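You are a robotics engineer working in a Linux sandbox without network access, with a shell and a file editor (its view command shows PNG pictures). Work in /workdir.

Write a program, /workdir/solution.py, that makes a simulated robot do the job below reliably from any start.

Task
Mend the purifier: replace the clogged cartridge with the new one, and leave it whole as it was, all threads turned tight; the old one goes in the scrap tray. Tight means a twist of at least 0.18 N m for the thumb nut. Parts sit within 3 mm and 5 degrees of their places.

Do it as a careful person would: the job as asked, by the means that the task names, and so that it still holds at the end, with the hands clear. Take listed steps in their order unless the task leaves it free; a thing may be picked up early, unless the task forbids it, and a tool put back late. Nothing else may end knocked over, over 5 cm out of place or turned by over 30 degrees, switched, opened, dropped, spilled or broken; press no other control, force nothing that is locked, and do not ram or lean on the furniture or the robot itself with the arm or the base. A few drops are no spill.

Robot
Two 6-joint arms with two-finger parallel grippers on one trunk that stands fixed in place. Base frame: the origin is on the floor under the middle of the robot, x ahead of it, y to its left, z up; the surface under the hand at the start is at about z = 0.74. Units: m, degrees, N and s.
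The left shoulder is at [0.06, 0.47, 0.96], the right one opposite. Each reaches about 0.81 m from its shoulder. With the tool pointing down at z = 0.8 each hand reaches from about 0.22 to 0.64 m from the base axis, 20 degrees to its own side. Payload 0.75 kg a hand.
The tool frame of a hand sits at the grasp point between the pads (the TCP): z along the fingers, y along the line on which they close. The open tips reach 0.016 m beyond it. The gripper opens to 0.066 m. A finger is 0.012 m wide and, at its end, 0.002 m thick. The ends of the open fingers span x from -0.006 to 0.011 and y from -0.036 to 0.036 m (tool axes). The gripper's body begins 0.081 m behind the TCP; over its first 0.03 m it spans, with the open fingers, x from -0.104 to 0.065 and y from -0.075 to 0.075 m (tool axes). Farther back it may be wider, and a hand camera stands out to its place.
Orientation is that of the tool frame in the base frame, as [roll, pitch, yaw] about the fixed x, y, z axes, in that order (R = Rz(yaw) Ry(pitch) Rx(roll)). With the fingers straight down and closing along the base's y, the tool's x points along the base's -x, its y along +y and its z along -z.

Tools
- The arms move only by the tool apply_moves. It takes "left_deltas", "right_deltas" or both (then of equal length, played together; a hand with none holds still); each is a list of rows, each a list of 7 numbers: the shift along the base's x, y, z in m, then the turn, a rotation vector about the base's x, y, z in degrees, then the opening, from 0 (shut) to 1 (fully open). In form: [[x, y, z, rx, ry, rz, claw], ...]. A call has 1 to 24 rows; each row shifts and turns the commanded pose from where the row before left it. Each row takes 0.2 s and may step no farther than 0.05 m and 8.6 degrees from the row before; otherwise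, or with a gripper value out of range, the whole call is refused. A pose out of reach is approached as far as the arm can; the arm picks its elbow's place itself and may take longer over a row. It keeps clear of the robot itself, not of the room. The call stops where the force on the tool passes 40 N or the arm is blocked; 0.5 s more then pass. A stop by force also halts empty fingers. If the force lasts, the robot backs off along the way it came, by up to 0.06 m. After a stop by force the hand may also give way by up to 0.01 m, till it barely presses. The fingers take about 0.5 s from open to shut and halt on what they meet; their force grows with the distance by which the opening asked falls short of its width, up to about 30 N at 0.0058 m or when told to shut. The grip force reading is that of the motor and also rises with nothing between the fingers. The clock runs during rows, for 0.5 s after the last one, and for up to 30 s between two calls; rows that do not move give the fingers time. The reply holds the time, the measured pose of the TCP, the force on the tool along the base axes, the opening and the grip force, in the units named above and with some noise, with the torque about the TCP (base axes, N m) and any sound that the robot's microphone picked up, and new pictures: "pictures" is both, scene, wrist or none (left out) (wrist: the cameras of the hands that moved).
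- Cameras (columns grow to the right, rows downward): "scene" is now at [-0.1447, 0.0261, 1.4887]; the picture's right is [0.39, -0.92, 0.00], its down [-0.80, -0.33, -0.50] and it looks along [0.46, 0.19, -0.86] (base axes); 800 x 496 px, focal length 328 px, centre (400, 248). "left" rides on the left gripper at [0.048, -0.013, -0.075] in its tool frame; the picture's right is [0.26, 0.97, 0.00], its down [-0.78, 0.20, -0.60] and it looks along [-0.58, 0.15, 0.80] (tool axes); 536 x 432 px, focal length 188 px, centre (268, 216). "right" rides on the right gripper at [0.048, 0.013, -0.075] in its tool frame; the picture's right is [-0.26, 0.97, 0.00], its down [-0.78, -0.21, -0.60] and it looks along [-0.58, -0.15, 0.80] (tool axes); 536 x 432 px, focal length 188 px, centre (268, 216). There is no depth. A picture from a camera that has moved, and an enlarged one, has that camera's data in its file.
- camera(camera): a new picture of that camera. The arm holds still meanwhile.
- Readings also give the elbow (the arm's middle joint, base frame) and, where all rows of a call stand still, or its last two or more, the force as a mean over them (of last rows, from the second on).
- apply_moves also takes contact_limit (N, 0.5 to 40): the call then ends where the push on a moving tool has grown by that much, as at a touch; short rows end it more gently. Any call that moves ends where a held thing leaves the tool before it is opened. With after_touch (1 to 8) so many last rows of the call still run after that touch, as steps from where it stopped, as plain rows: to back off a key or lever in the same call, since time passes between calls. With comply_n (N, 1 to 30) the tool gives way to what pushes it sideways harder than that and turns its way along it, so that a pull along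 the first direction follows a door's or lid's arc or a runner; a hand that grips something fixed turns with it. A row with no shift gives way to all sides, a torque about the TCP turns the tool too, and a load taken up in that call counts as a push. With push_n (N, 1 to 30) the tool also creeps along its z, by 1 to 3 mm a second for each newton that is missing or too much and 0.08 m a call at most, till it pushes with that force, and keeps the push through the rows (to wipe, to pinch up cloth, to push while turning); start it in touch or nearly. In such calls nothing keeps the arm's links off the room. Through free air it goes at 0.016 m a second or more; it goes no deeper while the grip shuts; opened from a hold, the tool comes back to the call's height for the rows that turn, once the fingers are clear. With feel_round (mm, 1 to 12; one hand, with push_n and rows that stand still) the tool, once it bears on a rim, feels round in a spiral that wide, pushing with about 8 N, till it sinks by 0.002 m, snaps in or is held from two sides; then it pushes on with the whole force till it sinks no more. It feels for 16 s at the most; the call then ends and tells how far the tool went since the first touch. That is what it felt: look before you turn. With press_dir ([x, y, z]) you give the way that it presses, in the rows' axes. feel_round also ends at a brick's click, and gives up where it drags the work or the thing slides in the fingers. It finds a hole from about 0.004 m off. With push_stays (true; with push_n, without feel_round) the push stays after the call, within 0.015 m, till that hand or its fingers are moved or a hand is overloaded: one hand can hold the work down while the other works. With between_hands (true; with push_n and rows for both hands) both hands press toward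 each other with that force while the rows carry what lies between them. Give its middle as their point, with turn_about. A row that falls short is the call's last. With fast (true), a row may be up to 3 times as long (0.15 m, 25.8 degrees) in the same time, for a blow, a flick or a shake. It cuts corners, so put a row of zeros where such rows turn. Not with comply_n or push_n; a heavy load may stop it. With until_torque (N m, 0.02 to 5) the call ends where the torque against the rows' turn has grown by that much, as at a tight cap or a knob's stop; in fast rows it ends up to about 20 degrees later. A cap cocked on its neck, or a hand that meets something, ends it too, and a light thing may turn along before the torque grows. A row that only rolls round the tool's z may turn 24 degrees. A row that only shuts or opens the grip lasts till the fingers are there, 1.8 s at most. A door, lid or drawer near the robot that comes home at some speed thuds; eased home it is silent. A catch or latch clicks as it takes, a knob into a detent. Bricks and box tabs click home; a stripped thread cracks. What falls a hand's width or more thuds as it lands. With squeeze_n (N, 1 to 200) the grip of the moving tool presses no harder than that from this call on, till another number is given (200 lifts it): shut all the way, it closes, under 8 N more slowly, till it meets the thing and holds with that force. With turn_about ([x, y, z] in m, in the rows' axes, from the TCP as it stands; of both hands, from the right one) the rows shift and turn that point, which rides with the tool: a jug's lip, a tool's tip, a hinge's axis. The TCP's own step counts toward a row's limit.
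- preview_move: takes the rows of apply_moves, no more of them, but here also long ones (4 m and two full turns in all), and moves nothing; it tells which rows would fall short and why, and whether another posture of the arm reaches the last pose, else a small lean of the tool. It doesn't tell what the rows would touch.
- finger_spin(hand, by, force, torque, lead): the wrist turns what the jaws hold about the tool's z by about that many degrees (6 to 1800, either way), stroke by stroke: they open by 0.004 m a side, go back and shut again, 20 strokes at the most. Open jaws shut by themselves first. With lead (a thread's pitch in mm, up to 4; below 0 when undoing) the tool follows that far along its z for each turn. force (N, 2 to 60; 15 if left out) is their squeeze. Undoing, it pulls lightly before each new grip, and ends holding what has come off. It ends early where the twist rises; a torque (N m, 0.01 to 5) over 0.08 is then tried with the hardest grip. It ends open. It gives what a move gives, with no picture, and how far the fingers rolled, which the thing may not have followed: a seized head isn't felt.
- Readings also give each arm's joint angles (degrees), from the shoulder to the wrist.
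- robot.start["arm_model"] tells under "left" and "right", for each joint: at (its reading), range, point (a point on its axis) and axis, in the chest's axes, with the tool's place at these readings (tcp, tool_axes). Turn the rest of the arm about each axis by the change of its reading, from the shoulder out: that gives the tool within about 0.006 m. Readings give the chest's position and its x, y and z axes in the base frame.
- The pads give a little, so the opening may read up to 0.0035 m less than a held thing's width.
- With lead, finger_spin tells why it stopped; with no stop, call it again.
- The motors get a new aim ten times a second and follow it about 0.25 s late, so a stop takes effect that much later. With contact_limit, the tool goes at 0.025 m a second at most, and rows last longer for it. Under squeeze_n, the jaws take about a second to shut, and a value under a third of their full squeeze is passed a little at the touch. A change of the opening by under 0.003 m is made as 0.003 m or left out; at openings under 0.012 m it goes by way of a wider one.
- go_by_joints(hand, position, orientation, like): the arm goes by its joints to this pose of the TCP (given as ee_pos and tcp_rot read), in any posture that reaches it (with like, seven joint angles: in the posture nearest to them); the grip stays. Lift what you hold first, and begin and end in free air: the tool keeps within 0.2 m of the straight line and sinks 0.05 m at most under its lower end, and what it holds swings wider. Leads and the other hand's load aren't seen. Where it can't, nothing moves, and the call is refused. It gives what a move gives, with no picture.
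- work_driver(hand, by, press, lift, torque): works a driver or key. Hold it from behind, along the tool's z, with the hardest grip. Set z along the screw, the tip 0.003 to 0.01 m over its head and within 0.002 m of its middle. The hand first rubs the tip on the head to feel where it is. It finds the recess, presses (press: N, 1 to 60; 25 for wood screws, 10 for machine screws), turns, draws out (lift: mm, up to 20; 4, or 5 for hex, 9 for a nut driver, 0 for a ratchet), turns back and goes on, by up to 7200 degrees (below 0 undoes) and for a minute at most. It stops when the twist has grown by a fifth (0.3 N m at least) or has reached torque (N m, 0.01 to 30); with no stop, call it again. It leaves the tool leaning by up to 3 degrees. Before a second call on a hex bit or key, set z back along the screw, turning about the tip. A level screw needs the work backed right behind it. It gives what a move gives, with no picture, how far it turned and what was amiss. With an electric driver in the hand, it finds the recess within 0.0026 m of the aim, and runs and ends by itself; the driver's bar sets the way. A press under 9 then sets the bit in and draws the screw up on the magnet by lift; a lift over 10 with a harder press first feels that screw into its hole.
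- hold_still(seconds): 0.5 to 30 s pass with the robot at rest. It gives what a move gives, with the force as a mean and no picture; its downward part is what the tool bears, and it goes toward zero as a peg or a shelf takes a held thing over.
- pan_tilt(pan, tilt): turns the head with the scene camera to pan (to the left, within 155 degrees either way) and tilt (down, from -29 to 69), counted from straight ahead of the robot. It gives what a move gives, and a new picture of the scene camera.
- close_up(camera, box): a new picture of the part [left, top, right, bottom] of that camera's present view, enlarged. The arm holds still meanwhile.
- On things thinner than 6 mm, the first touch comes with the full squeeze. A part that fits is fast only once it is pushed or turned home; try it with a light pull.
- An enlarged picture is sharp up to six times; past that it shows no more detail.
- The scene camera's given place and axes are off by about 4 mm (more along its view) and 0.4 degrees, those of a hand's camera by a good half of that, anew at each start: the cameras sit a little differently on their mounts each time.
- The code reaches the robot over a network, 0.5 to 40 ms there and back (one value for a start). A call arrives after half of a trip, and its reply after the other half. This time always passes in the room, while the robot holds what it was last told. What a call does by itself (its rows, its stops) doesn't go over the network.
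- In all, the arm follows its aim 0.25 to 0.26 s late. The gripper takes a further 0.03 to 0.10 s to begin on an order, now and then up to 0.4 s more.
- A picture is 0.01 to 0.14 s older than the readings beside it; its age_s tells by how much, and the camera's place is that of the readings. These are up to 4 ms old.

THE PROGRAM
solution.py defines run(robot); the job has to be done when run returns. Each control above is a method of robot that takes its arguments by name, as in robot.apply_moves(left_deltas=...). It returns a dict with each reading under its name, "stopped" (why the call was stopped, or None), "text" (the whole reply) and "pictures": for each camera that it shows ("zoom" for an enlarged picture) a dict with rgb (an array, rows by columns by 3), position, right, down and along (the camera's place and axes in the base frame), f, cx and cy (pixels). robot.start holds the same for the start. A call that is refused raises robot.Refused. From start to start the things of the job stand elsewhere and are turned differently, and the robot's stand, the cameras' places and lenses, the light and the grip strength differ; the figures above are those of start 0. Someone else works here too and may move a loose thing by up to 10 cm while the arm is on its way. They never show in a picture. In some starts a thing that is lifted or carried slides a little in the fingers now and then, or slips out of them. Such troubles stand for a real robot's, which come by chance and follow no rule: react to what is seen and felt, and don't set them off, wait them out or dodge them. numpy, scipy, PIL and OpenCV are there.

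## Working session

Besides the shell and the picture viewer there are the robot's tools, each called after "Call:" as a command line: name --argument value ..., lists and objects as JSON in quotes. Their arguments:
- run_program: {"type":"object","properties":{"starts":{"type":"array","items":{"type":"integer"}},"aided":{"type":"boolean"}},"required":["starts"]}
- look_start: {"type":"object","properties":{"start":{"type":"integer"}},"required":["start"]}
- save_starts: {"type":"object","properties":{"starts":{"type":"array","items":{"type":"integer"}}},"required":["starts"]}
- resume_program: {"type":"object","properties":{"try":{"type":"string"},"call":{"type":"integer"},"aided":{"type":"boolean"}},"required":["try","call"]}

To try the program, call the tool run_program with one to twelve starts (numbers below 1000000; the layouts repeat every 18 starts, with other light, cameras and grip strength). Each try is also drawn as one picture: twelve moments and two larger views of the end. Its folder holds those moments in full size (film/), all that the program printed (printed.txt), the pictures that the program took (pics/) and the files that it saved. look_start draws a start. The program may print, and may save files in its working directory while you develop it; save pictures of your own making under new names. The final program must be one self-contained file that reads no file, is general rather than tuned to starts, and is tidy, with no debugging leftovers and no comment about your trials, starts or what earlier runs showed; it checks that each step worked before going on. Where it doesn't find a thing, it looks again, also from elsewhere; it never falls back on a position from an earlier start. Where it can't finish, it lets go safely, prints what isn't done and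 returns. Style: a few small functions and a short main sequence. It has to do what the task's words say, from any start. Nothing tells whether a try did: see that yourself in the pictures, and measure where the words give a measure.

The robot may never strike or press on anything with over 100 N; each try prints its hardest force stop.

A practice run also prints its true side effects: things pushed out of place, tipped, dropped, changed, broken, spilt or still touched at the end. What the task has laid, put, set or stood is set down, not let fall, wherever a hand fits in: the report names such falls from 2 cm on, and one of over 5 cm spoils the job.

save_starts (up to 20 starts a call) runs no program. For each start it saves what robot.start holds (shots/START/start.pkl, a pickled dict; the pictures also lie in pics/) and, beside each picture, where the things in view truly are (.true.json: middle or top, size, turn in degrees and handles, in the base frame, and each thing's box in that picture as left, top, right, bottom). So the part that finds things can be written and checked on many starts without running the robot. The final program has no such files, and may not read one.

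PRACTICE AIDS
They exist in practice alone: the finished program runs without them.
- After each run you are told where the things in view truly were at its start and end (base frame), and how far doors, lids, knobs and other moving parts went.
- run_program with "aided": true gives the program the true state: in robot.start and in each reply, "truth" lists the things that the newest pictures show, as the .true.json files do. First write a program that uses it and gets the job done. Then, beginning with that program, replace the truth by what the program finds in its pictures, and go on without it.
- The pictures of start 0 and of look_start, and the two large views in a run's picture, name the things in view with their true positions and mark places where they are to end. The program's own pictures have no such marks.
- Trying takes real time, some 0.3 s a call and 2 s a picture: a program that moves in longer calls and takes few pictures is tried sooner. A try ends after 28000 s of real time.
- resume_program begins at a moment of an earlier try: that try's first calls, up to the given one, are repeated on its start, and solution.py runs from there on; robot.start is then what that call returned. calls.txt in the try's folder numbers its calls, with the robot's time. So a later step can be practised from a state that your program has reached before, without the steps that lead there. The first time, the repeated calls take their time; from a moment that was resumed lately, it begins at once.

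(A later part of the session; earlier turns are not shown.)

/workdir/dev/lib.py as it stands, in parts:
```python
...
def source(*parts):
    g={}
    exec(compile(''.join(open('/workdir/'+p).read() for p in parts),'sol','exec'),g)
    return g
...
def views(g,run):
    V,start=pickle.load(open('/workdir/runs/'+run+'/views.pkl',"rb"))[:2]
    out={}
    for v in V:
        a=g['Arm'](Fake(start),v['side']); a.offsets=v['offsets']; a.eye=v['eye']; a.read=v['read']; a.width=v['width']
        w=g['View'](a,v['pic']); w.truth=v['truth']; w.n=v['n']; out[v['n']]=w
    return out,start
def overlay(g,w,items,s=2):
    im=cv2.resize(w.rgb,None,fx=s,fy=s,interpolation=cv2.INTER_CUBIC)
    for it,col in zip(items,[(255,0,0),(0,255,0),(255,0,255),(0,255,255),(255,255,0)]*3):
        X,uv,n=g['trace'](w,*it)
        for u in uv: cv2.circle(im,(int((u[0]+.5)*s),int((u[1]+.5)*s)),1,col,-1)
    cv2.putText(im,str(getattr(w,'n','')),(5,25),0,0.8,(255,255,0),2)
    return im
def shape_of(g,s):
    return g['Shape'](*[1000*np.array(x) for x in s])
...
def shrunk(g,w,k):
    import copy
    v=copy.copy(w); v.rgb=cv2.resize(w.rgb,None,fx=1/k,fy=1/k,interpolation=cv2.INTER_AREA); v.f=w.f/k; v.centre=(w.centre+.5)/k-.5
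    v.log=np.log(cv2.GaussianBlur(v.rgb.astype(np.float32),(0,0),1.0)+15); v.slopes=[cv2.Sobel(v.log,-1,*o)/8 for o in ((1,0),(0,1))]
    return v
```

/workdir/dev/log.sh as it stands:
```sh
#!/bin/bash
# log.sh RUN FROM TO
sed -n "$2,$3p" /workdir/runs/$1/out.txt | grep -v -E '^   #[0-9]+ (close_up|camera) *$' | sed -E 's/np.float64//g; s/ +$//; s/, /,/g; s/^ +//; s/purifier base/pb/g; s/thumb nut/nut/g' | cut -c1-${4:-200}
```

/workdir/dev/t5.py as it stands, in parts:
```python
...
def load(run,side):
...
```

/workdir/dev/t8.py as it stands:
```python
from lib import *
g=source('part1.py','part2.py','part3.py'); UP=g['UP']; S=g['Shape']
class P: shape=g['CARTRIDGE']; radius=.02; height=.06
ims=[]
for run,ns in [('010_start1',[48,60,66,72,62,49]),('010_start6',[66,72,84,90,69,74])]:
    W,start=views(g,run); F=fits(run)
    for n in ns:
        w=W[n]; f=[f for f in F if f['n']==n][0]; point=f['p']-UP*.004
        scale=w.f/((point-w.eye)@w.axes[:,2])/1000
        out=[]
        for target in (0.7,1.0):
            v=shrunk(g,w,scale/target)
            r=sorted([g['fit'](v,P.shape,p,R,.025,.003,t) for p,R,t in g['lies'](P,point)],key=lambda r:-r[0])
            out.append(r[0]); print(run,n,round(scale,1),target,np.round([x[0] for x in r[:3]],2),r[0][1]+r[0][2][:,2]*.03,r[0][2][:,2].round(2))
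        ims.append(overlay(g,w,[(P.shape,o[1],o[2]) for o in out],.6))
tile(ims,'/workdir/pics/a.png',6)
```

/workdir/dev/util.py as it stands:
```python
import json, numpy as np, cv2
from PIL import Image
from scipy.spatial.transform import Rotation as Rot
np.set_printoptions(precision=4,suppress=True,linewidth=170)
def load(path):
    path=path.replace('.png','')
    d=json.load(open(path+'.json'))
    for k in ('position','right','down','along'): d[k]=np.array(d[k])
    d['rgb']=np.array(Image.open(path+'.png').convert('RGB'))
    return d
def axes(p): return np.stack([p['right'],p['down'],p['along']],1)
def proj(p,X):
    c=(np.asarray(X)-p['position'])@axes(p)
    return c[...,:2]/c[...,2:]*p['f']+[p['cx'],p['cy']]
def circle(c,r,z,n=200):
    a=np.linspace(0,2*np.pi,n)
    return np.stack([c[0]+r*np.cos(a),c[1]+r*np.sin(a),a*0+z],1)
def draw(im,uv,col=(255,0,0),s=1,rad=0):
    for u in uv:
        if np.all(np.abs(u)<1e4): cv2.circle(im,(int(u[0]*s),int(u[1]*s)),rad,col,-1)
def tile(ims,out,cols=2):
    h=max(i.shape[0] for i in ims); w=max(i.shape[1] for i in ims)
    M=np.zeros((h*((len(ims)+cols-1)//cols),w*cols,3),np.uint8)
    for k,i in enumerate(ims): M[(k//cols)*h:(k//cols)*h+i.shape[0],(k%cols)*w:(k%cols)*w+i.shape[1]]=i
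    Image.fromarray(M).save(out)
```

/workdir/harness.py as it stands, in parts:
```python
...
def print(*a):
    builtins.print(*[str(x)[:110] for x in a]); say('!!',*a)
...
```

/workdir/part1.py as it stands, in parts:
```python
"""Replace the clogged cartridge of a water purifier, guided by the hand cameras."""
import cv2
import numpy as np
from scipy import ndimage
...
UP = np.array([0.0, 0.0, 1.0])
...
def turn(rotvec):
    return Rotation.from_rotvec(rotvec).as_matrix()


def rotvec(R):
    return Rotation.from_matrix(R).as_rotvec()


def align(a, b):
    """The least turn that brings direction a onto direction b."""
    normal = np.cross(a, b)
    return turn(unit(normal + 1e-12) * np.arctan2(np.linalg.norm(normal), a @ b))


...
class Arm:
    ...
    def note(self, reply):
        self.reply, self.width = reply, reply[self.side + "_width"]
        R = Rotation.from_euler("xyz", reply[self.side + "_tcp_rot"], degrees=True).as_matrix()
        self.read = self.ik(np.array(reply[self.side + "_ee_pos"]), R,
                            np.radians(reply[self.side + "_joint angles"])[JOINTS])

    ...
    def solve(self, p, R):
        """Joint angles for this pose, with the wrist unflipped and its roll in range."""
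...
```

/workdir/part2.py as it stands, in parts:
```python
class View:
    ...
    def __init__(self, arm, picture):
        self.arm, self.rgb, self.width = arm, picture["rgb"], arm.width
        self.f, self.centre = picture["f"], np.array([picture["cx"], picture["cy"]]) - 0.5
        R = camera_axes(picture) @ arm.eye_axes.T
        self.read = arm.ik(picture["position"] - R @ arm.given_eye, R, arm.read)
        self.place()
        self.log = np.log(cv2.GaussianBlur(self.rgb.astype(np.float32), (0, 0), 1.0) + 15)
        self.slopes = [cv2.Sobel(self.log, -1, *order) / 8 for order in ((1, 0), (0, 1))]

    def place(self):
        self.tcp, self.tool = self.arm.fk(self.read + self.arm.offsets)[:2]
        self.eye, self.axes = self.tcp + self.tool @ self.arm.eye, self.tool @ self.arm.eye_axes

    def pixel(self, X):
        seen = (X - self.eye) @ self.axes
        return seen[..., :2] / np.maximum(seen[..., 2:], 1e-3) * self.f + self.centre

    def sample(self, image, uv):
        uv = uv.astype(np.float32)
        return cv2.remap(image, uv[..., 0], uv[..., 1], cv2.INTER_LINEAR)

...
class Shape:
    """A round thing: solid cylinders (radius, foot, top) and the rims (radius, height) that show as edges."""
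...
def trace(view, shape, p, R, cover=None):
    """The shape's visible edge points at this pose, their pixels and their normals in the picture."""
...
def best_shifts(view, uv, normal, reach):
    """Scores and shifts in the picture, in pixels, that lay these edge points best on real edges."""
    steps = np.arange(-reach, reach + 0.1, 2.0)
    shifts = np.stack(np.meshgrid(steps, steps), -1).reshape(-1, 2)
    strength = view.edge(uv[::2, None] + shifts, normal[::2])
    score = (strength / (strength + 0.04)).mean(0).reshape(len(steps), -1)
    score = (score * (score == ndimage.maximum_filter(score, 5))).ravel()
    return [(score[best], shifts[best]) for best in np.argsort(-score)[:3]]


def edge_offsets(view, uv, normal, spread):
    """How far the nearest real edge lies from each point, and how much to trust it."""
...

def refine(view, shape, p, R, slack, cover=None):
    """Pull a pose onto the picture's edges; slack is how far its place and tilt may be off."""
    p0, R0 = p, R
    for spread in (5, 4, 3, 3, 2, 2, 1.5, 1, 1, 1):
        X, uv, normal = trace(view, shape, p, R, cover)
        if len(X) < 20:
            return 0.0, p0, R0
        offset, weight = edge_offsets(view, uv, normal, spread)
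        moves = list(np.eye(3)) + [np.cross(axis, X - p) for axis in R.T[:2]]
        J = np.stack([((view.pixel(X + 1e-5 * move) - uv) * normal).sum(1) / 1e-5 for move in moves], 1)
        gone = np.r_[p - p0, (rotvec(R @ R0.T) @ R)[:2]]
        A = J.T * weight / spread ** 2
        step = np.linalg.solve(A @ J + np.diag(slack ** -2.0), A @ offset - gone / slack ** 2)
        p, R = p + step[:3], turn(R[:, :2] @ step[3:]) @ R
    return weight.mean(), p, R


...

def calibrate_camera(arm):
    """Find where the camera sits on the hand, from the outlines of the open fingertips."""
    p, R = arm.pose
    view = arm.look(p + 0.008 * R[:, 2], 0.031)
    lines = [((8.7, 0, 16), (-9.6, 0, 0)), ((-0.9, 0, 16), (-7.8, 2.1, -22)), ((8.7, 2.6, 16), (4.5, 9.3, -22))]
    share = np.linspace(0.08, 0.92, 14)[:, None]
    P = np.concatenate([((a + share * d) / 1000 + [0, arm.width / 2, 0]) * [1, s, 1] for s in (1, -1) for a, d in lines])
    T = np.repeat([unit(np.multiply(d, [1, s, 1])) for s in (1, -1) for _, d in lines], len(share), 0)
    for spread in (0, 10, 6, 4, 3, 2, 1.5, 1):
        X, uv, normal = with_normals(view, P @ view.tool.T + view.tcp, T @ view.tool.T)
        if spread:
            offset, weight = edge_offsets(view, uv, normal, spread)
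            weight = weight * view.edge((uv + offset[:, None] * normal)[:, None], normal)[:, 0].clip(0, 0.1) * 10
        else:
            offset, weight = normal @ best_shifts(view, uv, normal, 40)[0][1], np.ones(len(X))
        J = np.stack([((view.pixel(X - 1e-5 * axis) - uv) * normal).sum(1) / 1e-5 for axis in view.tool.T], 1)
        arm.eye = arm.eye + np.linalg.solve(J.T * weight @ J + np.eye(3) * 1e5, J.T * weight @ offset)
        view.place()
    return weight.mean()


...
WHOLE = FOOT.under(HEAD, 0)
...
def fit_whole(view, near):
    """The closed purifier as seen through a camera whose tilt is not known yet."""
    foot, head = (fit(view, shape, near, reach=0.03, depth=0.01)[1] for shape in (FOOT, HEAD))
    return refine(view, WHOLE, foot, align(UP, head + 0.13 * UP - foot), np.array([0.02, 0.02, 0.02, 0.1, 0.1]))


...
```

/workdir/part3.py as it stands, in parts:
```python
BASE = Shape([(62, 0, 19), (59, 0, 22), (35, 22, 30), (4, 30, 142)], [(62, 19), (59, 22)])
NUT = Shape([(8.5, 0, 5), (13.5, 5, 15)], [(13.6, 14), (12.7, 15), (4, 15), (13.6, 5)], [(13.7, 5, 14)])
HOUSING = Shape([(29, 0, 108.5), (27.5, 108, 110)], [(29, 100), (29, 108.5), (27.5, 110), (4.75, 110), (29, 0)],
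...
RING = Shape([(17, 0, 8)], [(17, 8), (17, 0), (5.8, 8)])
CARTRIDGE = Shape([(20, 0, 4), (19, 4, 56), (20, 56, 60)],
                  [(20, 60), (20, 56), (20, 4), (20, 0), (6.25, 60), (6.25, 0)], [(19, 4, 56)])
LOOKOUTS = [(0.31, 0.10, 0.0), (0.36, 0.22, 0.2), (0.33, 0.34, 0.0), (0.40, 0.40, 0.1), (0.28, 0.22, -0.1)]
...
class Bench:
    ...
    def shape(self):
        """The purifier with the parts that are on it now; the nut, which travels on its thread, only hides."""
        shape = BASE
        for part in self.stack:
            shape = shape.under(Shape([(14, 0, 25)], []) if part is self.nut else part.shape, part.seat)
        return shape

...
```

View /workdir/pics/a.png

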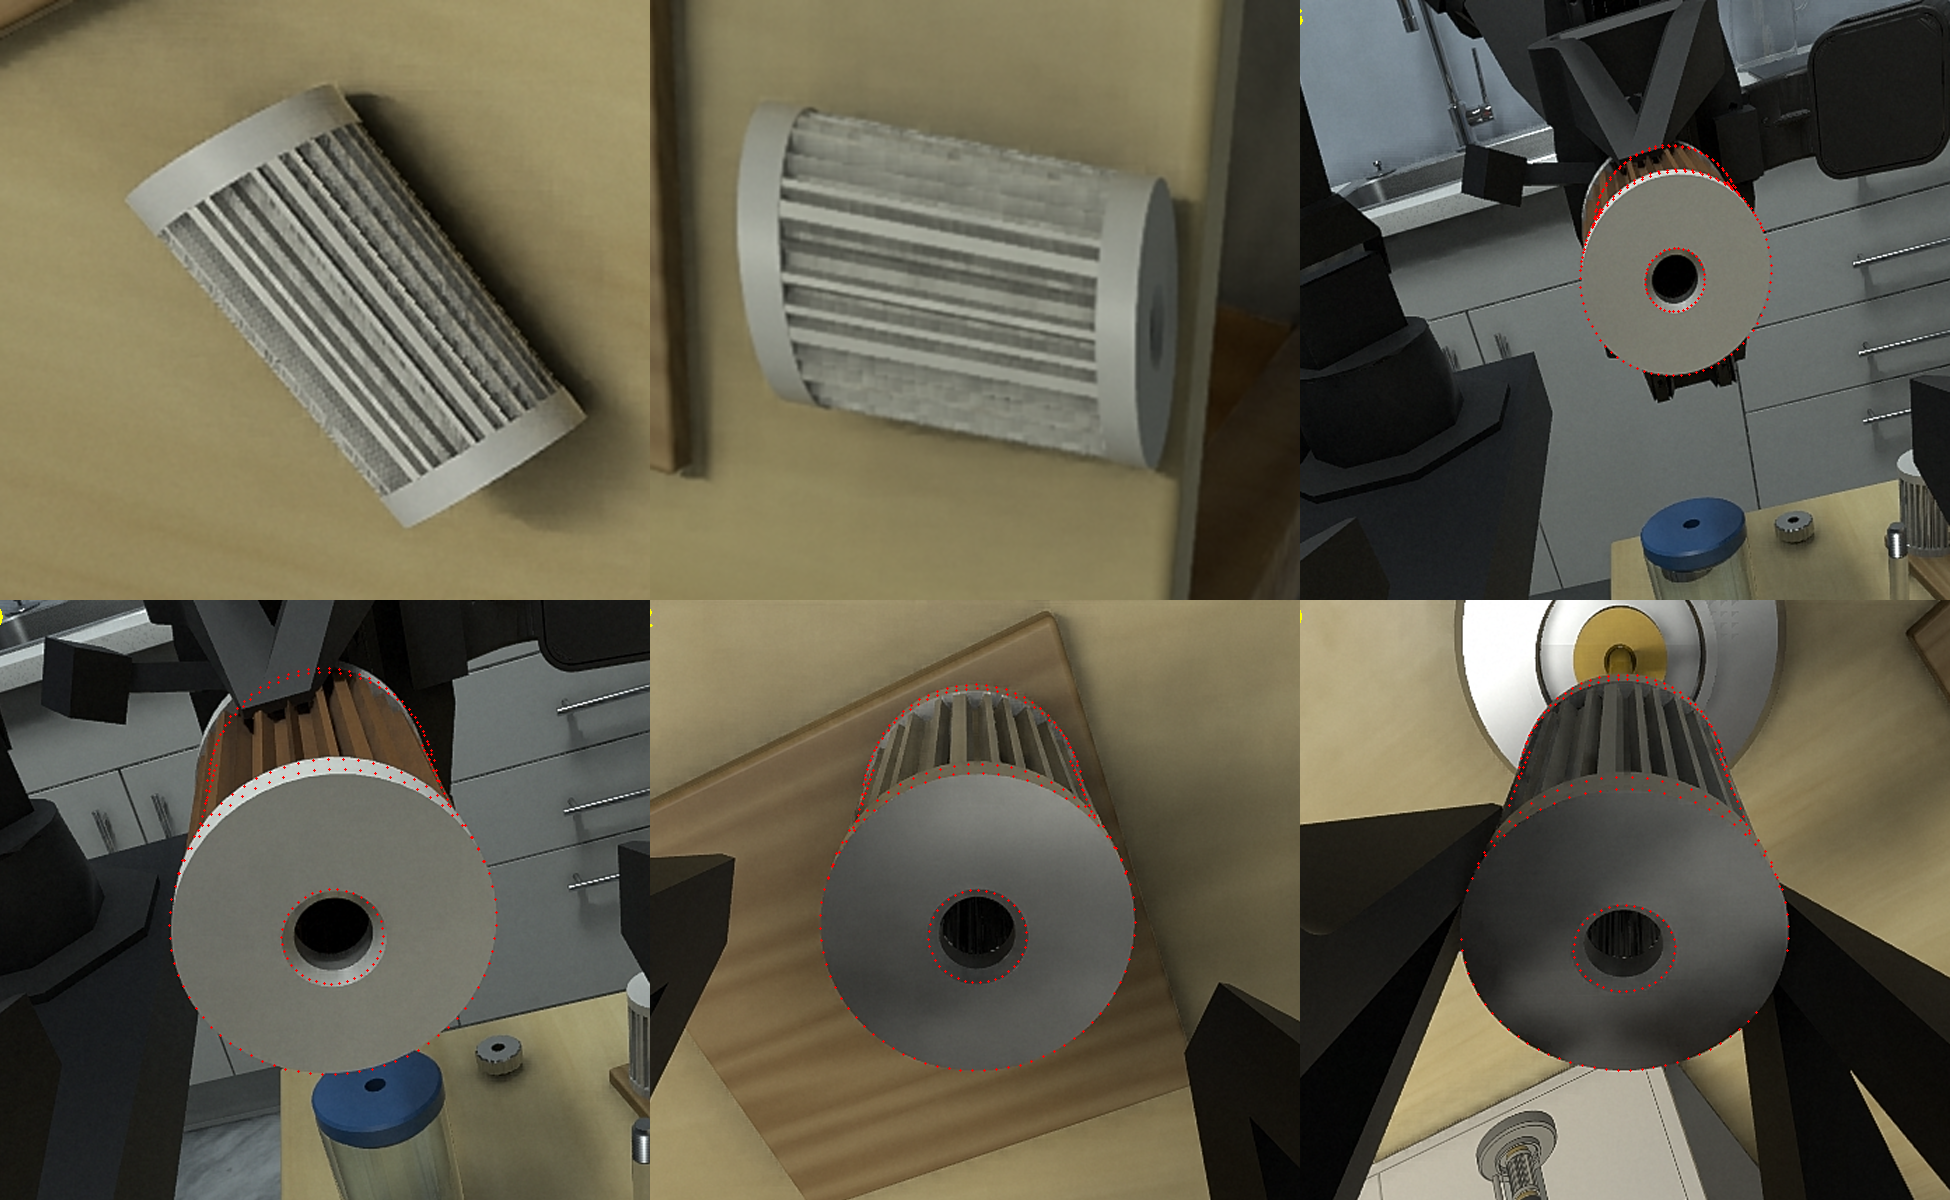

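```bash
cd /workdir && cp part2.py dev/part2_v1.py && cp part3.py dev/part3_v1.py && cp part1.py dev/part1_v1.py && python3 - <<'E'
s=open('part2.py').read()
s=s.replace('''        self.place()
        self.log = np.log(cv2.GaussianBlur(self.rgb.astype(np.float32), (0, 0), 1.0) + 15)
        self.slopes = [cv2.Sobel(self.log, -1, *order) / 8 for order in ((1, 0), (0, 1))]
''','''        self.place()
        self.find_edges()

    def find_edges(self):
        self.log = np.log(cv2.GaussianBlur(self.rgb.astype(np.float32), (0, 0), 1.0) + 15)
        self.slopes = [cv2.Sobel(self.log, -1, *order) / 8 for order in ((1, 0), (0, 1))]

    def coarse(self, X, size):
        """This view, shrunk so that a pixel spans at least this size at X."""
        shrink, view = min((X - self.eye) @ self.axes[:, 2] / self.f / size, 1.0), copy.copy(self)
        view.rgb = cv2.resize(self.rgb, None, fx=max(shrink, 0.05), fy=max(shrink, 0.05), interpolation=cv2.INTER_AREA)
        view.f, view.centre = self.f * shrink, (self.centre + 0.5) * shrink - 0.5
        view.find_edges()
        return view
''')
a=s.index('def refine('); b=s.index('def calibrate_camera')
s=s[:a]+'''def refine(view, shape, pose, guess, slack, spreads, cover=None):
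    """Pull a pose onto the picture's edges; slack is how far its place and tilt may be from the guess."""
    p, R = pose
    for spread in spreads:
        X, uv, normal = trace(view, shape, p, R, cover)
        if len(X) < 20:
            return 0.0, *guess
        offset, weight = edge_offsets(view, uv, normal, spread)
        moves = list(np.eye(3)) + [np.cross(axis, X - p) for axis in R.T[:2]]
        J = np.stack([((view.pixel(X + 1e-5 * move) - uv) * normal).sum(1) / 1e-5 for move in moves], 1)
        gone = np.r_[p - guess[0], (rotvec(R @ guess[1].T) @ R)[:2]]
        A = J.T * weight / spread ** 2 * min(1, 60 / len(X))
        step = np.linalg.solve(A @ J + np.diag(slack ** -2.0), A @ offset - gone / slack ** 2)
        p, R = p + step[:3], turn(R[:, :2] @ step[3:]) @ R
    return weight.mean(), p, R


def fit(view, shape, p, R=np.eye(3), reach=0.01, depth=0.003, tilt=0.001, cover=None):
    """Quality, foot point and axes of a shape that stands within reach of this pose and about at its level."""
    level = UP if view.tool[2, 2] < -0.7 else view.tool[:, 2]
    middle = p + R[:, 2] * shape.rims[:, 1].mean()
    coarse, fine = view.coarse(middle, 0.001), view.coarse(middle, 0.00025)
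    ray = middle - view.eye
    scale = ray @ view.axes[:, 2] / coarse.f
    slack = np.r_[0.03 + (depth - 0.03) * np.abs(level), tilt * np.ones(2)]
    X, uv, normal = trace(coarse, shape, p, R, cover)
    fits = []
    for _, shift in best_shifts(coarse, uv, normal, reach / scale) if len(X) >= 20 else []:
        moved = ray + view.axes[:, :2] @ shift * scale
        start = p + moved * (ray @ level) / (moved @ level) - ray, R
        start = refine(coarse, shape, start, (p, R), slack, (2, 2, 1.5, 1, 1, 0.7), cover)[1:]
        fits.append(refine(fine, shape, start, (p, R), slack, (3, 2, 1.5, 1, 1), cover))
    return max(fits, key=lambda found: found[0], default=(0.0, p, R))


'''+s[b:]
s=s.replace('''steps = np.arange(-reach, reach + 0.1, 2.0)
    shifts''','''steps = np.linspace(-reach, reach, 2 * int(min(reach, 20)) + 3)
    shifts''')
s=s.replace('''    return refine(view, WHOLE, foot, align(UP, head + 0.13 * UP - foot), np.array([0.02, 0.02, 0.02, 0.1, 0.1]))''',
'''    pose = foot, align(UP, head + 0.13 * UP - foot)
    return refine(view, WHOLE, pose, pose, np.array([0.02, 0.02, 0.02, 0.1, 0.1]), (5, 4, 3, 3, 2, 2, 1.5, 1, 1, 1))''')
open('part2.py','w').write(s)
s=open('part1.py').read(); s=s.replace('import cv2\n','import copy\n\nimport cv2\n'); open('part1.py','w').write(s)
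s=open('part3.py').read()
s=s.replace('[(13.6, 14), (12.7, 15), (4, 15), (13.6, 5)], [(13.7, 5, 14)]','[(13.7, 14), (12.9, 15), (4.25, 15), (13.7, 4.5)], [(13.9, 5, 14)]')
s=s.replace('''Shape([(20, 0, 4), (19, 4, 56), (20, 56, 60)],
                  [(20, 60), (20, 56), (20, 4), (20, 0), (6.25, 60), (6.25, 0)], [(19, 4, 56)])''','''Shape([(20, 0, 6), (19, 6, 54), (20, 54, 60)],
                  [(20, 60), (20, 54), (20, 6), (20, 0), (6.25, 60), (6.25, 0)], [(19.5, 6, 54)])''')
open('part3.py','w').write(s)
E
cd dev && cat > t9.py <<'E'
from lib import *
import time,collections
g=source('part1.py','part2.py','part3.py'); UP=g['UP']; S=g['Shape']
def kind(f):
    so,ri,si=f['shape']; r=round(ri[0,0]*1000,1)
    if r==13.6 or r==13.7: return 'nut',g['NUT']
    if r==20 and ri[0,1]>.05: return 'cart',g['CARTRIDGE']
    return {62:'base',29:'hous',20:'block',17:'ring'}[r],shape_of(g,f['shape'])
if __name__=='__main__':
  res=collections.defaultdict(list); t=time.time()
  for run in sys.argv[1:]:
    W,start=views(g,run); F=fits(run)
    for f in F:
        if f['args'][:2]==(.025,.008) or f['args'][:2]==(.03,.01): continue
        k,s=kind(f); c=f['cover'] and (shape_of(g,f['cover'][0]),*f['cover'][1:])
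        o=g['fit'](W[f['n']],s,f['p'],f['R'],*f['args'],c)
        h=s.rims[:,1].max()
        d=(o[1]-f['out'][1])*1000; dt=d+(o[2][:,2]-f['out'][2][:,2])*h*1000
        res[k].append(np.r_[f['out'][0],o[0],d,dt])
        if max(np.abs(d[:2]).max(),np.abs(dt[:2]).max())>2 or o[0]<.45: print(run,f['n'],k,f['args'],round(f['out'][0],2),round(o[0],2),d.round(1),dt.round(1))
  for k,v in res.items(): print(k,len(v),np.mean(v,0).round(2),np.std(v,0).round(2))
  print(time.time()-t)
E
python3 t9.py 010_start7 010_start5 010_start2; sed -i 's/for target in (0.7,1.0):/for target in (1,):/; s/v=shrunk(g,w,scale\/target)/v=w/' t8.py; python3 t8.py
```

```text
010_start5 465 nut (0.003, 0.002, 0.003) 0.59 0.44 [ 0.8 -0.3  0. ] [ 0.8 -0.3  0. ]
010_start2 159 base (0.006, 0.002, 0.004) 0.39 0.61 [-2.8 -2.6 -0. ] [-3.1 -1.  -0. ]
010_start2 160 nut (0.003, 0.002, 0.003) 0.39 0.28 [ 6.4 -0.1  3.3] [ 6.4 -0.1  3.3]
010_start2 306 cart (0.006, 0.003, 0.003) 0.15 0.14 [-1.6  2.5 -1.4] [-1.7  2.5 -1.4]
base 124 [ 0.63  0.62 -0.07  0.    0.09 -0.03 -0.    0.09] [0.04 0.04 0.35 0.27 0.26 0.29 0.14 0.26]
nut 57 [ 0.54  0.59 -0.33 -0.03 -1.85 -0.33 -0.03 -1.85] [0.06 0.06 1.23 0.73 1.09 1.23 0.73 1.09]
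hous 15 [ 0.8   0.79  0.04  0.   -0.01  0.   -0.   -0.01] [0.03 0.04 0.11 0.06 0.02 0.   0.01 0.02]
block 15 [ 0.81  0.82  0.03 -0.01 -0.08  0.04 -0.01 -0.08] [0.05 0.06 0.04 0.03 0.06 0.02 0.03 0.06]
ring 15 [ 0.88  0.87  0.02 -0.01 -0.06  0.02 -0.01 -0.06] [0.03 0.04 0.05 0.03 0.11 0.05 0.03 0.11]
cart 30 [ 0.62  0.67 -0.15  0.03  0.06  0.13  0.02 -0.32] [0.13 0.14 0.74 0.66 1.06 0.53 0.66 0.62]
23.566667318344116
010_start1 48 1.8 1 [0.73 0.53 0.45] [0.408  0.2982 0.7603] [-0.09  1.    0.  ]
010_start1 60 1.9 1 [0.73 0.35 0.35] [0.4154 0.2996 0.7625] [-0.1  1.  -0. ]
010_start1 66 2.3 1 [0.79 0.29 0.29] [0.4167 0.2981 0.7625] [-0.1   0.99 -0.  ]
010_start1 72 1.7 1 [0.66 0.39 0.34] [0.412  0.3001 0.7618] [-0.1  1.   0. ]
010_start1 62 1.5 1 [0.54 0.26 0.24] [0.5445 0.3666 0.76  ] [-0.02  1.    0.  ]
010_start1 49 1.6 1 [0.47 0.43 0.35] [ 0.5753 -0.0389  0.7603] [ 0.98 -0.21  0.  ]
010_start6 66 1.6 1 [0.51 0.35 0.34] [0.5031 0.1786 0.7613] [0.82 0.57 0.  ]
010_start6 72 1.9 1 [0.51 0.38 0.36] [0.5007 0.1819 0.7595] [0.82 0.57 0.  ]
010_start6 84 2.1 1 [0.36 0.35 0.35] [0.471  0.1653 0.7597] [0.86 0.51 0.  ]
010_start6 90 1.6 1 [0.51 0.41 0.41] [0.5007 0.1771 0.7598] [0.83 0.55 0.  ]
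010_start6 69 1.6 1 [0.54 0.44 0.36] [0.4783 0.2954 0.7591] [ 1. -0. -0.]
010_start6 74 1.9 1 [0.36 0.3  0.28] [ 0.5552 -0.0651  0.7607] [ 1.   -0.06 -0.  ]
```

```bash
cd /workdir/dev && python3 - <<'E'
from lib import *
g=source('part1.py','part2.py','part3.py'); UP=g['UP']
class P: shape=g['CARTRIDGE']; radius=.02; height=.06
W,start=views(g,'010_start6'); F=fits('010_start6'); ims=[]
for n in (66,72,84):
    w=W[n]; f=[f for f in F if f['n']==n][0]; point=f['p']-UP*.004
    r=sorted([g['fit'](w,P.shape,p,R,.025,.003,t) for p,R,t in g['lies'](P,point)],key=lambda r:-r[0])[0]
    h=np.radians(40); ax=np.array([np.cos(h),np.sin(h),0]); c=r[1]+r[2][:,2]*.03 if n!=84 else np.array([.4958,.1832,.76])
    r2=g['fit'](w,P.shape,c-ax*.03,np.c_[UP,np.cross(ax,UP),ax],.005,.003,(.2,.003))
    print(point,r[0],r2[0],r2[1]+r2[2][:,2]*.03,r2[2][:,2])
    im=overlay(g,w,[(P.shape,r[1],r[2]),(P.shape,r2[1],r2[2])],3); u=(w.pixel(c)*3).astype(int)
    ims.append(im[u[1]-300:u[1]+300,u[0]-300:u[0]+300])
tile(ims,'/workdir/pics/a.png',3)
E
```

```text
[0.49 0.17 0.74] 0.5075301071471172 0.8262489167680472 [0.5039 0.1774 0.7619] [0.7797 0.6261 0.0004]
[0.49  0.175 0.74 ] 0.5091484217164528 0.8218743784452154 [0.5008 0.1809 0.7615] [0.7789 0.6272 0.0006]
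[0.485 0.18  0.74 ] 0.36451035200201864 0.8401395204405839 [0.496  0.1813 0.7601] [ 0.7774  0.6291 -0.    ]
```

View /workdir/pics/a.png

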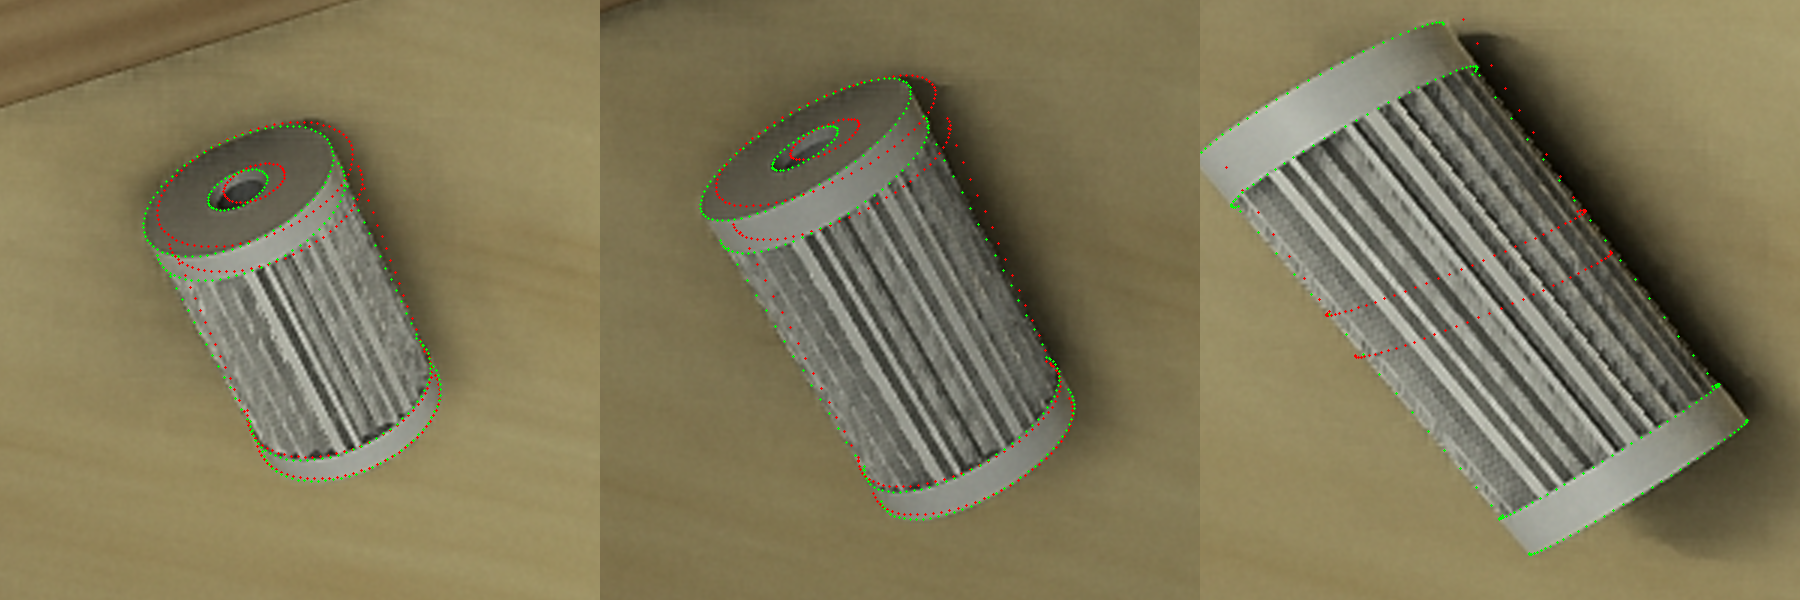

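```bash
cd /workdir && python3 - <<'E'
s=open('part2.py').read()
a=s.index('def fit('); b=s.index('def calibrate_camera')
s=s[:a]+'''def fit(view, shape, p, R=np.eye(3), reach=0.01, depth=0.003, tilt=0.001, cover=None):
    """Quality, foot point and axes of a shape that stands within reach of this pose and about at its level."""
    level = UP if view.tool[2, 2] < -0.7 else view.tool[:, 2]
    height = shape.rims[:, 1].mean()
    middle = p + R[:, 2] * height
    coarse, fine = view.coarse(middle, 0.001), view.coarse(middle, 0.00025)
    ray = middle - view.eye
    scale = ray @ view.axes[:, 2] / coarse.f
    slack = np.r_[0.03 + (depth - 0.03) * np.abs(level), tilt * np.ones(2)]
    counts = np.round(slack[3:] * height / 0.003).astype(int)
    starts, fits = [], []
    for leans in itertools.product(*(np.linspace(-t, t, 2 * n + 1) * (n > 0) for t, n in zip(slack[3:], counts))):
        axes = turn(R[:, :2] @ leans) @ R
        X, uv, normal = trace(coarse, shape, middle - axes[:, 2] * height, axes, cover)
        for score, shift in best_shifts(coarse, uv, normal, reach / scale) if len(X) >= 20 else []:
            moved = ray + view.axes[:, :2] @ shift * scale
            starts.append((score, view.eye + moved * (ray @ level) / (moved @ level) - axes[:, 2] * height, axes))
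    for _, *start in sorted(starts, key=lambda start: -start[0])[:3]:
        start = refine(coarse, shape, start, (p, R), slack, (2, 2, 1.5, 1, 1, 0.7), cover)[1:]
        fits.append(refine(fine, shape, start, (p, R), slack, (3, 2, 1.5, 1, 1), cover))
    return max(fits, key=lambda found: found[0], default=(0.0, p, R))


'''+s[b:]
open('part2.py','w').write(s)
s=open('part1.py').read(); s=s.replace('import copy\n','import copy\nimport itertools\n'); open('part1.py','w').write(s)
E
cd dev; time python3 t8.py; python3 t9.py 010_start7 010_start5 010_start2; cd ..; for s in 5 2; do dev/log.sh 010_start$s 1 1000 | awk '/> thread|> start_nut/{f=1} /> pick|> tighten/{f=0} f' | grep -B1 -E "^< lower|^> thread|push_n|^< over" | grep -v "^--" | sed -E "s/,\[\('pb.*//; s/j4=.* w=/w=/" | cut -c1-130; done
```

```text
010_start1 48 1.8 1 [0.73 0.48 0.47] [0.408  0.2982 0.7603] [-0.09  1.    0.  ]
010_start1 60 1.9 1 [0.73 0.54 0.35] [0.4154 0.2996 0.7625] [-0.1  1.  -0. ]
010_start1 66 2.3 1 [0.79 0.32 0.3 ] [0.4167 0.2981 0.7625] [-0.1   0.99 -0.  ]
010_start1 72 1.7 1 [0.65 0.46 0.33] [0.412  0.3001 0.7617] [-0.1   0.99  0.  ]
010_start1 62 1.5 1 [0.54 0.26 0.24] [0.5445 0.3666 0.76  ] [-0.02  1.    0.  ]
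010_start1 49 1.6 1 [0.46 0.44 0.39] [ 0.5803 -0.0399  0.7604] [ 0.98 -0.21  0.  ]
010_start6 66 1.6 1 [0.82 0.57 0.34] [0.5041 0.1775 0.7616] [0.78 0.63 0.  ]
010_start6 72 1.9 1 [0.82 0.54 0.38] [0.5008 0.1809 0.7615] [0.78 0.63 0.  ]
010_start6 84 2.1 1 [0.85 0.6  0.36] [0.496  0.1813 0.7601] [0.78 0.63 0.  ]
010_start6 90 1.6 1 [0.85 0.52 0.41] [0.5005 0.176  0.7622] [0.78 0.63 0.  ]
010_start6 69 1.6 1 [0.54 0.33 0.33] [0.4783 0.2954 0.7591] [ 1. -0. -0.]
010_start6 74 1.9 1 [0.3  0.26 0.25] [ 0.5558 -0.0531  0.7602] [-0.85  0.53 -0.  ]
010_start5 465 nut (0.003, 0.002, 0.003) 0.59 0.44 [ 0.8 -0.3  0. ] [ 0.8 -0.3  0. ]
010_start2 159 base (0.006, 0.002, 0.004) 0.39 0.61 [-2.8 -2.6 -0. ] [-3.1 -1.  -0. ]
010_start2 160 nut (0.003, 0.002, 0.003) 0.39 0.28 [ 6.4 -0.1  3.3] [ 6.4 -0.1  3.3]
010_start2 306 cart (0.006, 0.003, 0.003) 0.15 0.14 [-1.6  2.5 -1.4] [-1.7  2.5 -1.4]
base 124 [ 0.63  0.62 -0.07  0.    0.09 -0.03 -0.    0.09] [0.04 0.04 0.35 0.27 0.26 0.29 0.14 0.26]
nut 57 [ 0.54  0.59 -0.33 -0.03 -1.85 -0.33 -0.03 -1.85] [0.06 0.06 1.23 0.73 1.09 1.23 0.73 1.09]
hous 15 [ 0.8   0.79  0.04  0.   -0.01  0.   -0.   -0.01] [0.03 0.04 0.11 0.06 0.02 0.   0.01 0.02]
block 15 [ 0.81  0.82  0.03 -0.01 -0.08  0.04 -0.01 -0.08] [0.05 0.06 0.04 0.03 0.06 0.02 0.03 0.06]
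ring 15 [ 0.88  0.87  0.02 -0.01 -0.06  0.02 -0.01 -0.06] [0.03 0.04 0.05 0.03 0.11 0.05 0.03 0.11]
cart 30 [ 0.62  0.67 -0.15  0.03  0.06  0.13  0.02 -0.32] [0.13 0.14 0.74 0.66 1.06 0.53 0.66 0.62]
23.391846895217896
> thread  new cartridge
#268 t=340.6 l p=[350.4,137.4,198.0] F=[-1.2,-0.6,2.1] Mz=0.01 w=0.037
< over_rod ([0.3,0.9,146.2]
#298 t=368.8 l p=[349.7,136.5,84.5] F=[-4.1,4.1,19.4] Mz=-0.01 w=0.037
< lower (2.6,[347.1,138.1,28.7],[2.3,-1.5,53.2])
fit@302 q=0.65 moved=[0.3,-0.2,0.9] at=[347.3,137.9,-0.4] axis=[0.9,1.7,1000.0]
> thread  centring ring
#322 t=392.2 l p=[350.5,137.0,167.6] F=[0.7,-0.2,2.2] Mz=-0.01 w=0.0323
< over_rod ([0.3,0.7,147.5]
#337 t=406.3 l p=[350.5,135.5,111.9] F=[-2.6,3.0,12.4] Mz=0.02 w=0.0323
< lower (1.9,[347.6,138.1,89.1],[3.0,-1.5,21.0])
fit@341 q=0.68 moved=[-0.4,-0.3,-0.2] at=[347.2,137.8,-1.1] axis=[5.0,0.9,1000.0]
> thread  carbon block
#361 t=429.8 l p=[350.2,138.3,166.6] F=[0.5,-1.2,1.4] Mz=0.04 w=0.0385
< over_rod ([0.2,1.9,146.0]
#363 t=431.6 l p=[351.5,136.0,163.1] F=[-1.7,0.4,13.5] Mz=0.03 w=0.0385
< lower (44.5,[347.6,138.5,96.9],[3.0,-1.2,21.7])
#364 t=438.2 l p=[350.2,135.6,120.4] F=[-1.0,1.5,2.8] Mz=0.05 w=0.0385 {'push_n': 6,'feel_round': 4,'press_dir': [0,0,-1]} stopped
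#365 t=439.2 l p=[350.5,135.4,120.2] F=[-6.3,7.8,9.7] Mz=-0.02 w=0.0385
< lower (1.6,[348.0,137.7,96.9],[3.0,-1.2,21.7])
fit@369 q=0.67 moved=[-0.4,-0.4,0.8] at=[347.2,138.1,-0.3] axis=[7.3,-0.3,1000.0]
> thread  housing with its lid
#388 t=463.6 l p=[350.9,135.6,155.8] F=[1.0,-1.2,0.5] Mz=0.02 w=0.057
< over_rod ([0.8,-0.4,52.7]
#396 t=471.2 l p=[350.8,134.9,127.4] F=[-3.5,2.4,16.1] Mz=0.0 w=0.057
< lower (2.3,[347.3,137.4,20.8],[2.7,-1.8,104.2])
#418 t=496.3 l p=[348.2,138.7,168.6] F=[0.6,-0.6,1.4] Mz=0.04 w=0.0268
< over_rod ([-0.3,-0.4,145.4]
#420 t=498.2 l p=[348.6,138.7,163.9] F=[-1.0,3.4,13.7] Mz=-0.04 w=0.0266
< lower (-1.3,[348.2,141.1,142.0],[-1.9,-0.3,23.2])
> thread  new cartridge
#334 t=426.7 r p=[391.1,-40.9,198.4] F=[0.9,0.8,1.4] Mz=-0.02 w=0.0372
< over_rod ([1.2,-1.2,145.5]
#345 t=436.8 r p=[390.2,-39.0,158.0] F=[2.1,2.7,1.5] Mz=0.0 w=0.0372
< lower (75.1,[388.4,-40.4,28.7],[7.3,-0.8,53.7])
#346 t=442.1 r p=[389.8,-39.1,129.7] F=[-2.0,-1.8,0.6] Mz=0.01 w=0.0372 {'push_n': 6,'feel_round': 4,'press_dir': [0,0,-1]} stoppe
#347 t=443.0 r p=[390.0,-39.0,129.6] F=[-5.9,-8.8,5.5] Mz=0.05 w=0.0372
< lower (46.8,[388.2,-39.3,28.7],[7.3,-0.8,53.7])
#348 t=452.1 r p=[389.1,-38.7,85.9] F=[-3.0,-3.8,0.2] Mz=0.02 w=0.0372 {'push_n': 6,'feel_round': 4,'press_dir': [0,0,-1]} stopped
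#349 t=453.0 r p=[389.6,-38.7,85.6] F=[-4.0,-5.8,14.0] Mz=0.04 w=0.037
< lower (2.7,[387.4,-39.5,28.7],[7.3,-0.8,53.7])
fit@353 q=0.59 moved=[-0.6,0.5,1.3] at=[387.8,-39.8,-0.0] axis=[-5.6,4.3,1000.0]
> thread  centring ring
#373 t=479.5 r p=[388.2,-39.0,166.9] F=[4.6,5.4,0.4] Mz=-0.01 w=0.0319
< over_rod ([-0.5,0.1,147.4]
#375 t=481.3 r p=[389.1,-37.7,162.5] F=[-0.2,0.1,6.5] Mz=0.03 w=0.0319
< lower (53.0,[387.1,-39.5,89.8],[3.8,-0.1,19.4])
#376 t=489.1 r p=[388.6,-39.5,111.7] F=[-2.6,-3.2,1.1] Mz=0.05 w=0.0319 {'push_n': 6,'feel_round': 4,'press_dir': [0,0,-1]} stoppe
#377 t=490.0 r p=[389.4,-38.9,111.3] F=[-4.7,-8.2,6.7] Mz=0.03 w=0.0319
< lower (1.8,[387.0,-39.7,89.8],[3.8,-0.1,19.4])
fit@381 q=0.64 moved=[1.0,-0.4,-0.1] at=[388.0,-39.9,-0.3] axis=[-1.8,0.8,1000.0]
> thread  carbon block
#401 t=516.4 r p=[389.4,-40.1,166.2] F=[-0.6,0.6,1.6] Mz=0.03 w=0.0376
< over_rod ([0.8,-1.1,146.1]
#414 t=528.4 r p=[389.5,-38.4,120.1] F=[-2.3,-3.9,15.9] Mz=-0.02 w=0.0378
< lower (1.9,[387.6,-39.8,97.1],[3.1,-0.3,20.8])
fit@418 q=0.64 moved=[0.7,-0.1,1.2] at=[388.3,-39.9,0.4] axis=[0.8,3.4,1000.0]
> thread  housing with its lid
#437 t=554.3 r p=[392.6,-37.6,151.7] F=[5.3,7.2,-1.8] Mz=0.03 w=0.0565
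< over_rod ([0.9,-0.7,48.5]
#440 t=557.0 r p=[392.3,-37.3,142.5] F=[1.6,1.0,1.2] Mz=0.02 w=0.0565
< lower (17.3,[388.9,-40.2,21.4],[13.8,-1.1,102.9])
#441 t=559.8 r p=[391.7,-37.1,128.2] F=[0.8,1.7,3.4] Mz=-0.01 w=0.0565 {'push_n': 6,'feel_round': 4,'press_dir': [0,0,-1]} stopped
#442 t=560.8 r p=[392.0,-37.1,128.2] F=[-4.2,-5.1,10.8] Mz=-0.01 w=0.0565
< lower (3.0,[389.3,-39.5,21.4],[13.8,-1.1,102.9])
#443 t=577.5 r p=[389.0,-38.8,127.9] F=[7.3,6.9,6.4] Mz=-0.07 w=0.0563 {'push_n': 6,'feel_round': 4,'press_dir': [0,0,-1]}   [('th
#444 t=578.4 r p=[390.1,-39.1,127.7] F=[-0.1,-4.4,7.5] Mz=-0.12 w=0.0563
< lower (2.5,[388.0,-40.9,21.4],[13.8,-1.1,102.9])
#467 t=607.9 r p=[384.6,-40.6,171.7] F=[-4.5,-5.6,-2.1] Mz=0.01 w=0.0268
< over_rod ([-0.9,-0.1,146.5]
#469 t=609.8 r p=[386.6,-40.5,166.6] F=[1.0,0.1,12.7] Mz=0.0 w=0.0268
< lower (-0.6,[387.7,-37.1,143.0],[3.7,-1.5,24.1])
real	0m10.676s
user	0m9.394s
sys	0m2.159s
```

```bash
cd /workdir/dev && python3 - <<'E'
from lib import *
g=source('part1.py','part2.py','part3.py'); UP=g['UP']
for run in ('010_start5','010_start7'):
    V,start,tape,F=pickle.load(open(f'/workdir/runs/{run}/views.pkl','rb')); W,_=views(g,run)
    for f in F:
        if f['args'][0]==.004 and f['args'][1]==.003:
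            w=W[f['n']]; a=w.arm; a.note(tape[f['n']-1][2]); p,R=a.pose
            print(run,f['n'],round(f['shape'][1][0,0]*1000),'crept',((w.tcp-p)@R*1000).round(1),np.degrees(w.read-a.read).round(2),'inhand',((f['out'][1]-w.tcp)@w.tool*1000).round(1),tape[f['n']][2]['pictures']['zoom'].get('age_s'))
print(list(tape[f['n']][2].keys()))
E
```

```text
010_start5 126 14 crept [ 0.2 -0.4  0.3] [ 0.11  0.06  0.01 -0.04 -0.01  0.14] inhand [ 1.5  0.5 25.3] 0.125
010_start5 150 29 crept [ 0.9 -0.7  0.1] [ 0.13 -0.    0.02  0.02  0.09  0.12] inhand [  1.3   0.4 101.5] 0.121
010_start5 172 20 crept [ 0.9 -1.   0.3] [ 0.22 -0.02  0.14 -0.02 -0.04  0.26] inhand [ 2.6  0.1 21.2] 0.11
010_start5 195 17 crept [ 0.8 -0.8  0.7] [ 0.22  0.08  0.11 -0.08 -0.07  0.3 ] inhand [ 2.2  0.1 16.5] 0.111
010_start5 238 20 crept [-1.1  0.5 -0.1] [ 0.07  0.09 -0.17  0.01 -0.04  0.05] inhand [ 4.9 -0.5 52.3] 0.112
010_start5 262 20 crept [ 1.  -1.7  0.2] [ 0.19 -0.16  0.27 -0.03  0.05  0.22] inhand [ 1.1  0.2 53. ] 0.129
010_start5 316 17 crept [ 0.8 -1.5  0.2] [ 0.16 -0.15  0.28  0.01 -0.06  0.14] inhand [ 2.2  0.  20.8] 0.111
010_start5 355 20 crept [ 1.1 -1.4  0.2] [ 0.14 -0.17  0.3  -0.01 -0.02  0.18] inhand [ 1.9  0.2 21.5] 0.127
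010_start5 382 29 crept [ 0.6 -1.9  0.3] [ 0.23 -0.13  0.25 -0.03  0.    0.21] inhand [  1.8   0.  103.9] 0.117
010_start5 414 14 crept [-2.  -0.6 -0. ] [-0.08 -0.36  0.55 -0.22 -0.27  0.04] inhand [ 0.1  0.4 23.3] 0.13
010_start7 116 14 crept [ 0.3 -0.3  0.1] [ 0.06 -0.04  0.1  -0.04 -0.1   0.03] inhand [ 2.8 -0.2 22. ] 0.122
010_start7 138 29 crept [-0.3 -0.9 -0.2] [ 0.1  -0.01 -0.03  0.06 -0.03  0.01] inhand [  3.6   0.1 103. ] 0.135
010_start7 160 20 crept [ 0.3  0.1 -0.2] [ 0.02 -0.08  0.06 -0.02  0.02 -0.06] inhand [ 3.1  0.2 20.2] 0.132
010_start7 182 17 crept [ 0.3  0.4 -0.1] [-0.05 -0.08  0.1   0.09 -0.   -0.21] inhand [ 3.7  0.1 17.4] 0.137
010_start7 226 20 crept [-0.4 -0.1 -0. ] [-0.05  0.07 -0.12  0.1   0.08 -0.07] inhand [ 4.4 -0.5 54. ] 0.13
010_start7 249 20 crept [-0.2 -1.   0.1] [ 0.11 -0.02  0.05  0.01 -0.11  0.05] inhand [ 4.   0.4 53.9] 0.131
010_start7 287 17 crept [ 0.1 -1.1  0.1] [ 0.11 -0.08  0.15  0.02 -0.16  0.1 ] inhand [ 4.6  0.1 20.1] 0.114
010_start7 315 20 crept [-0.  -1.2 -0.2] [ 0.12 -0.05  0.05  0.03 -0.06  0.07] inhand [ 3.8  0.2 21.3] 0.119
010_start7 351 29 crept [ 0.1 -0.9 -0.1] [ 0.08 -0.09  0.13  0.05 -0.13  0.01] inhand [  4.8   0.3 103.4] 0.111
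010_start7 387 14 crept [-1.7  0.8 -0.3] [-0.04 -0.34  0.53  0.14 -0.11 -0.11] inhand [-0.2  0.3 23.8] 0.111
['stopped', 'text', '4.00 times; it has an f, cx and cy of its own', 'truth', 'pictures']
```

```bash
cd /workdir && grep -n -i -B1 -A2 "spin" runs/007_start7/out.txt | cut -c1-420 | head -30; grep -n "finger_spin" runs/007_start7/solution.py | cut -c1-200
```

```text
21-   #15 close_up {'camera': 'left', 'box': [134, 58, 402, 274]}
22:   #16 finger_spin t=87.9 l p=[0.4024, 0.0823, 0.8956] F=[0.6, -1.3, -0.2] w=0.0655 g=0.0   
23-clock: 87.9
24-left_ee_pos: [0.4024, 0.0823, 0.8956]
--
46-   #17 close_up {'camera': 'left', 'box': [134, 55, 402, 271]}
47:   #18 finger_spin t=164.5 l p=[0.4019, 0.0852, 0.8926] F=[1.3, -0.9, 0.5] w=0.0658 g=0.0   
48-clock: 164.5
49-left_ee_pos: [0.4019, 0.0852, 0.8926]
--
71-   #19 close_up {'camera': 'left', 'box': [134, 52, 402, 268]}
72:   #20 finger_spin t=281.8 l p=[0.4033, 0.0829, 0.8875] F=[3.2, -4.7, -0.1] w=0.0658 g=0.0   
73-clock: 281.8
74-left_ee_pos: [0.4033, 0.0829, 0.8875]
--
96-   #21 close_up {'camera': 'left', 'box': [135, 58, 403, 274]}
97:   #22 finger_spin t=373.5 l p=[0.3954, 0.0821, 0.8901] F=[-3.0, 3.5, -1.2] w=0.0655 g=0.0   
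98-clock: 373.5
99-left_ee_pos: [0.3954, 0.0821, 0.8901]
384:        r=robot.finger_spin(hand='left',by=-1080,lead=-1.5); a.note(r); say(r['text']); a.look([c,c+UP*.15])
```

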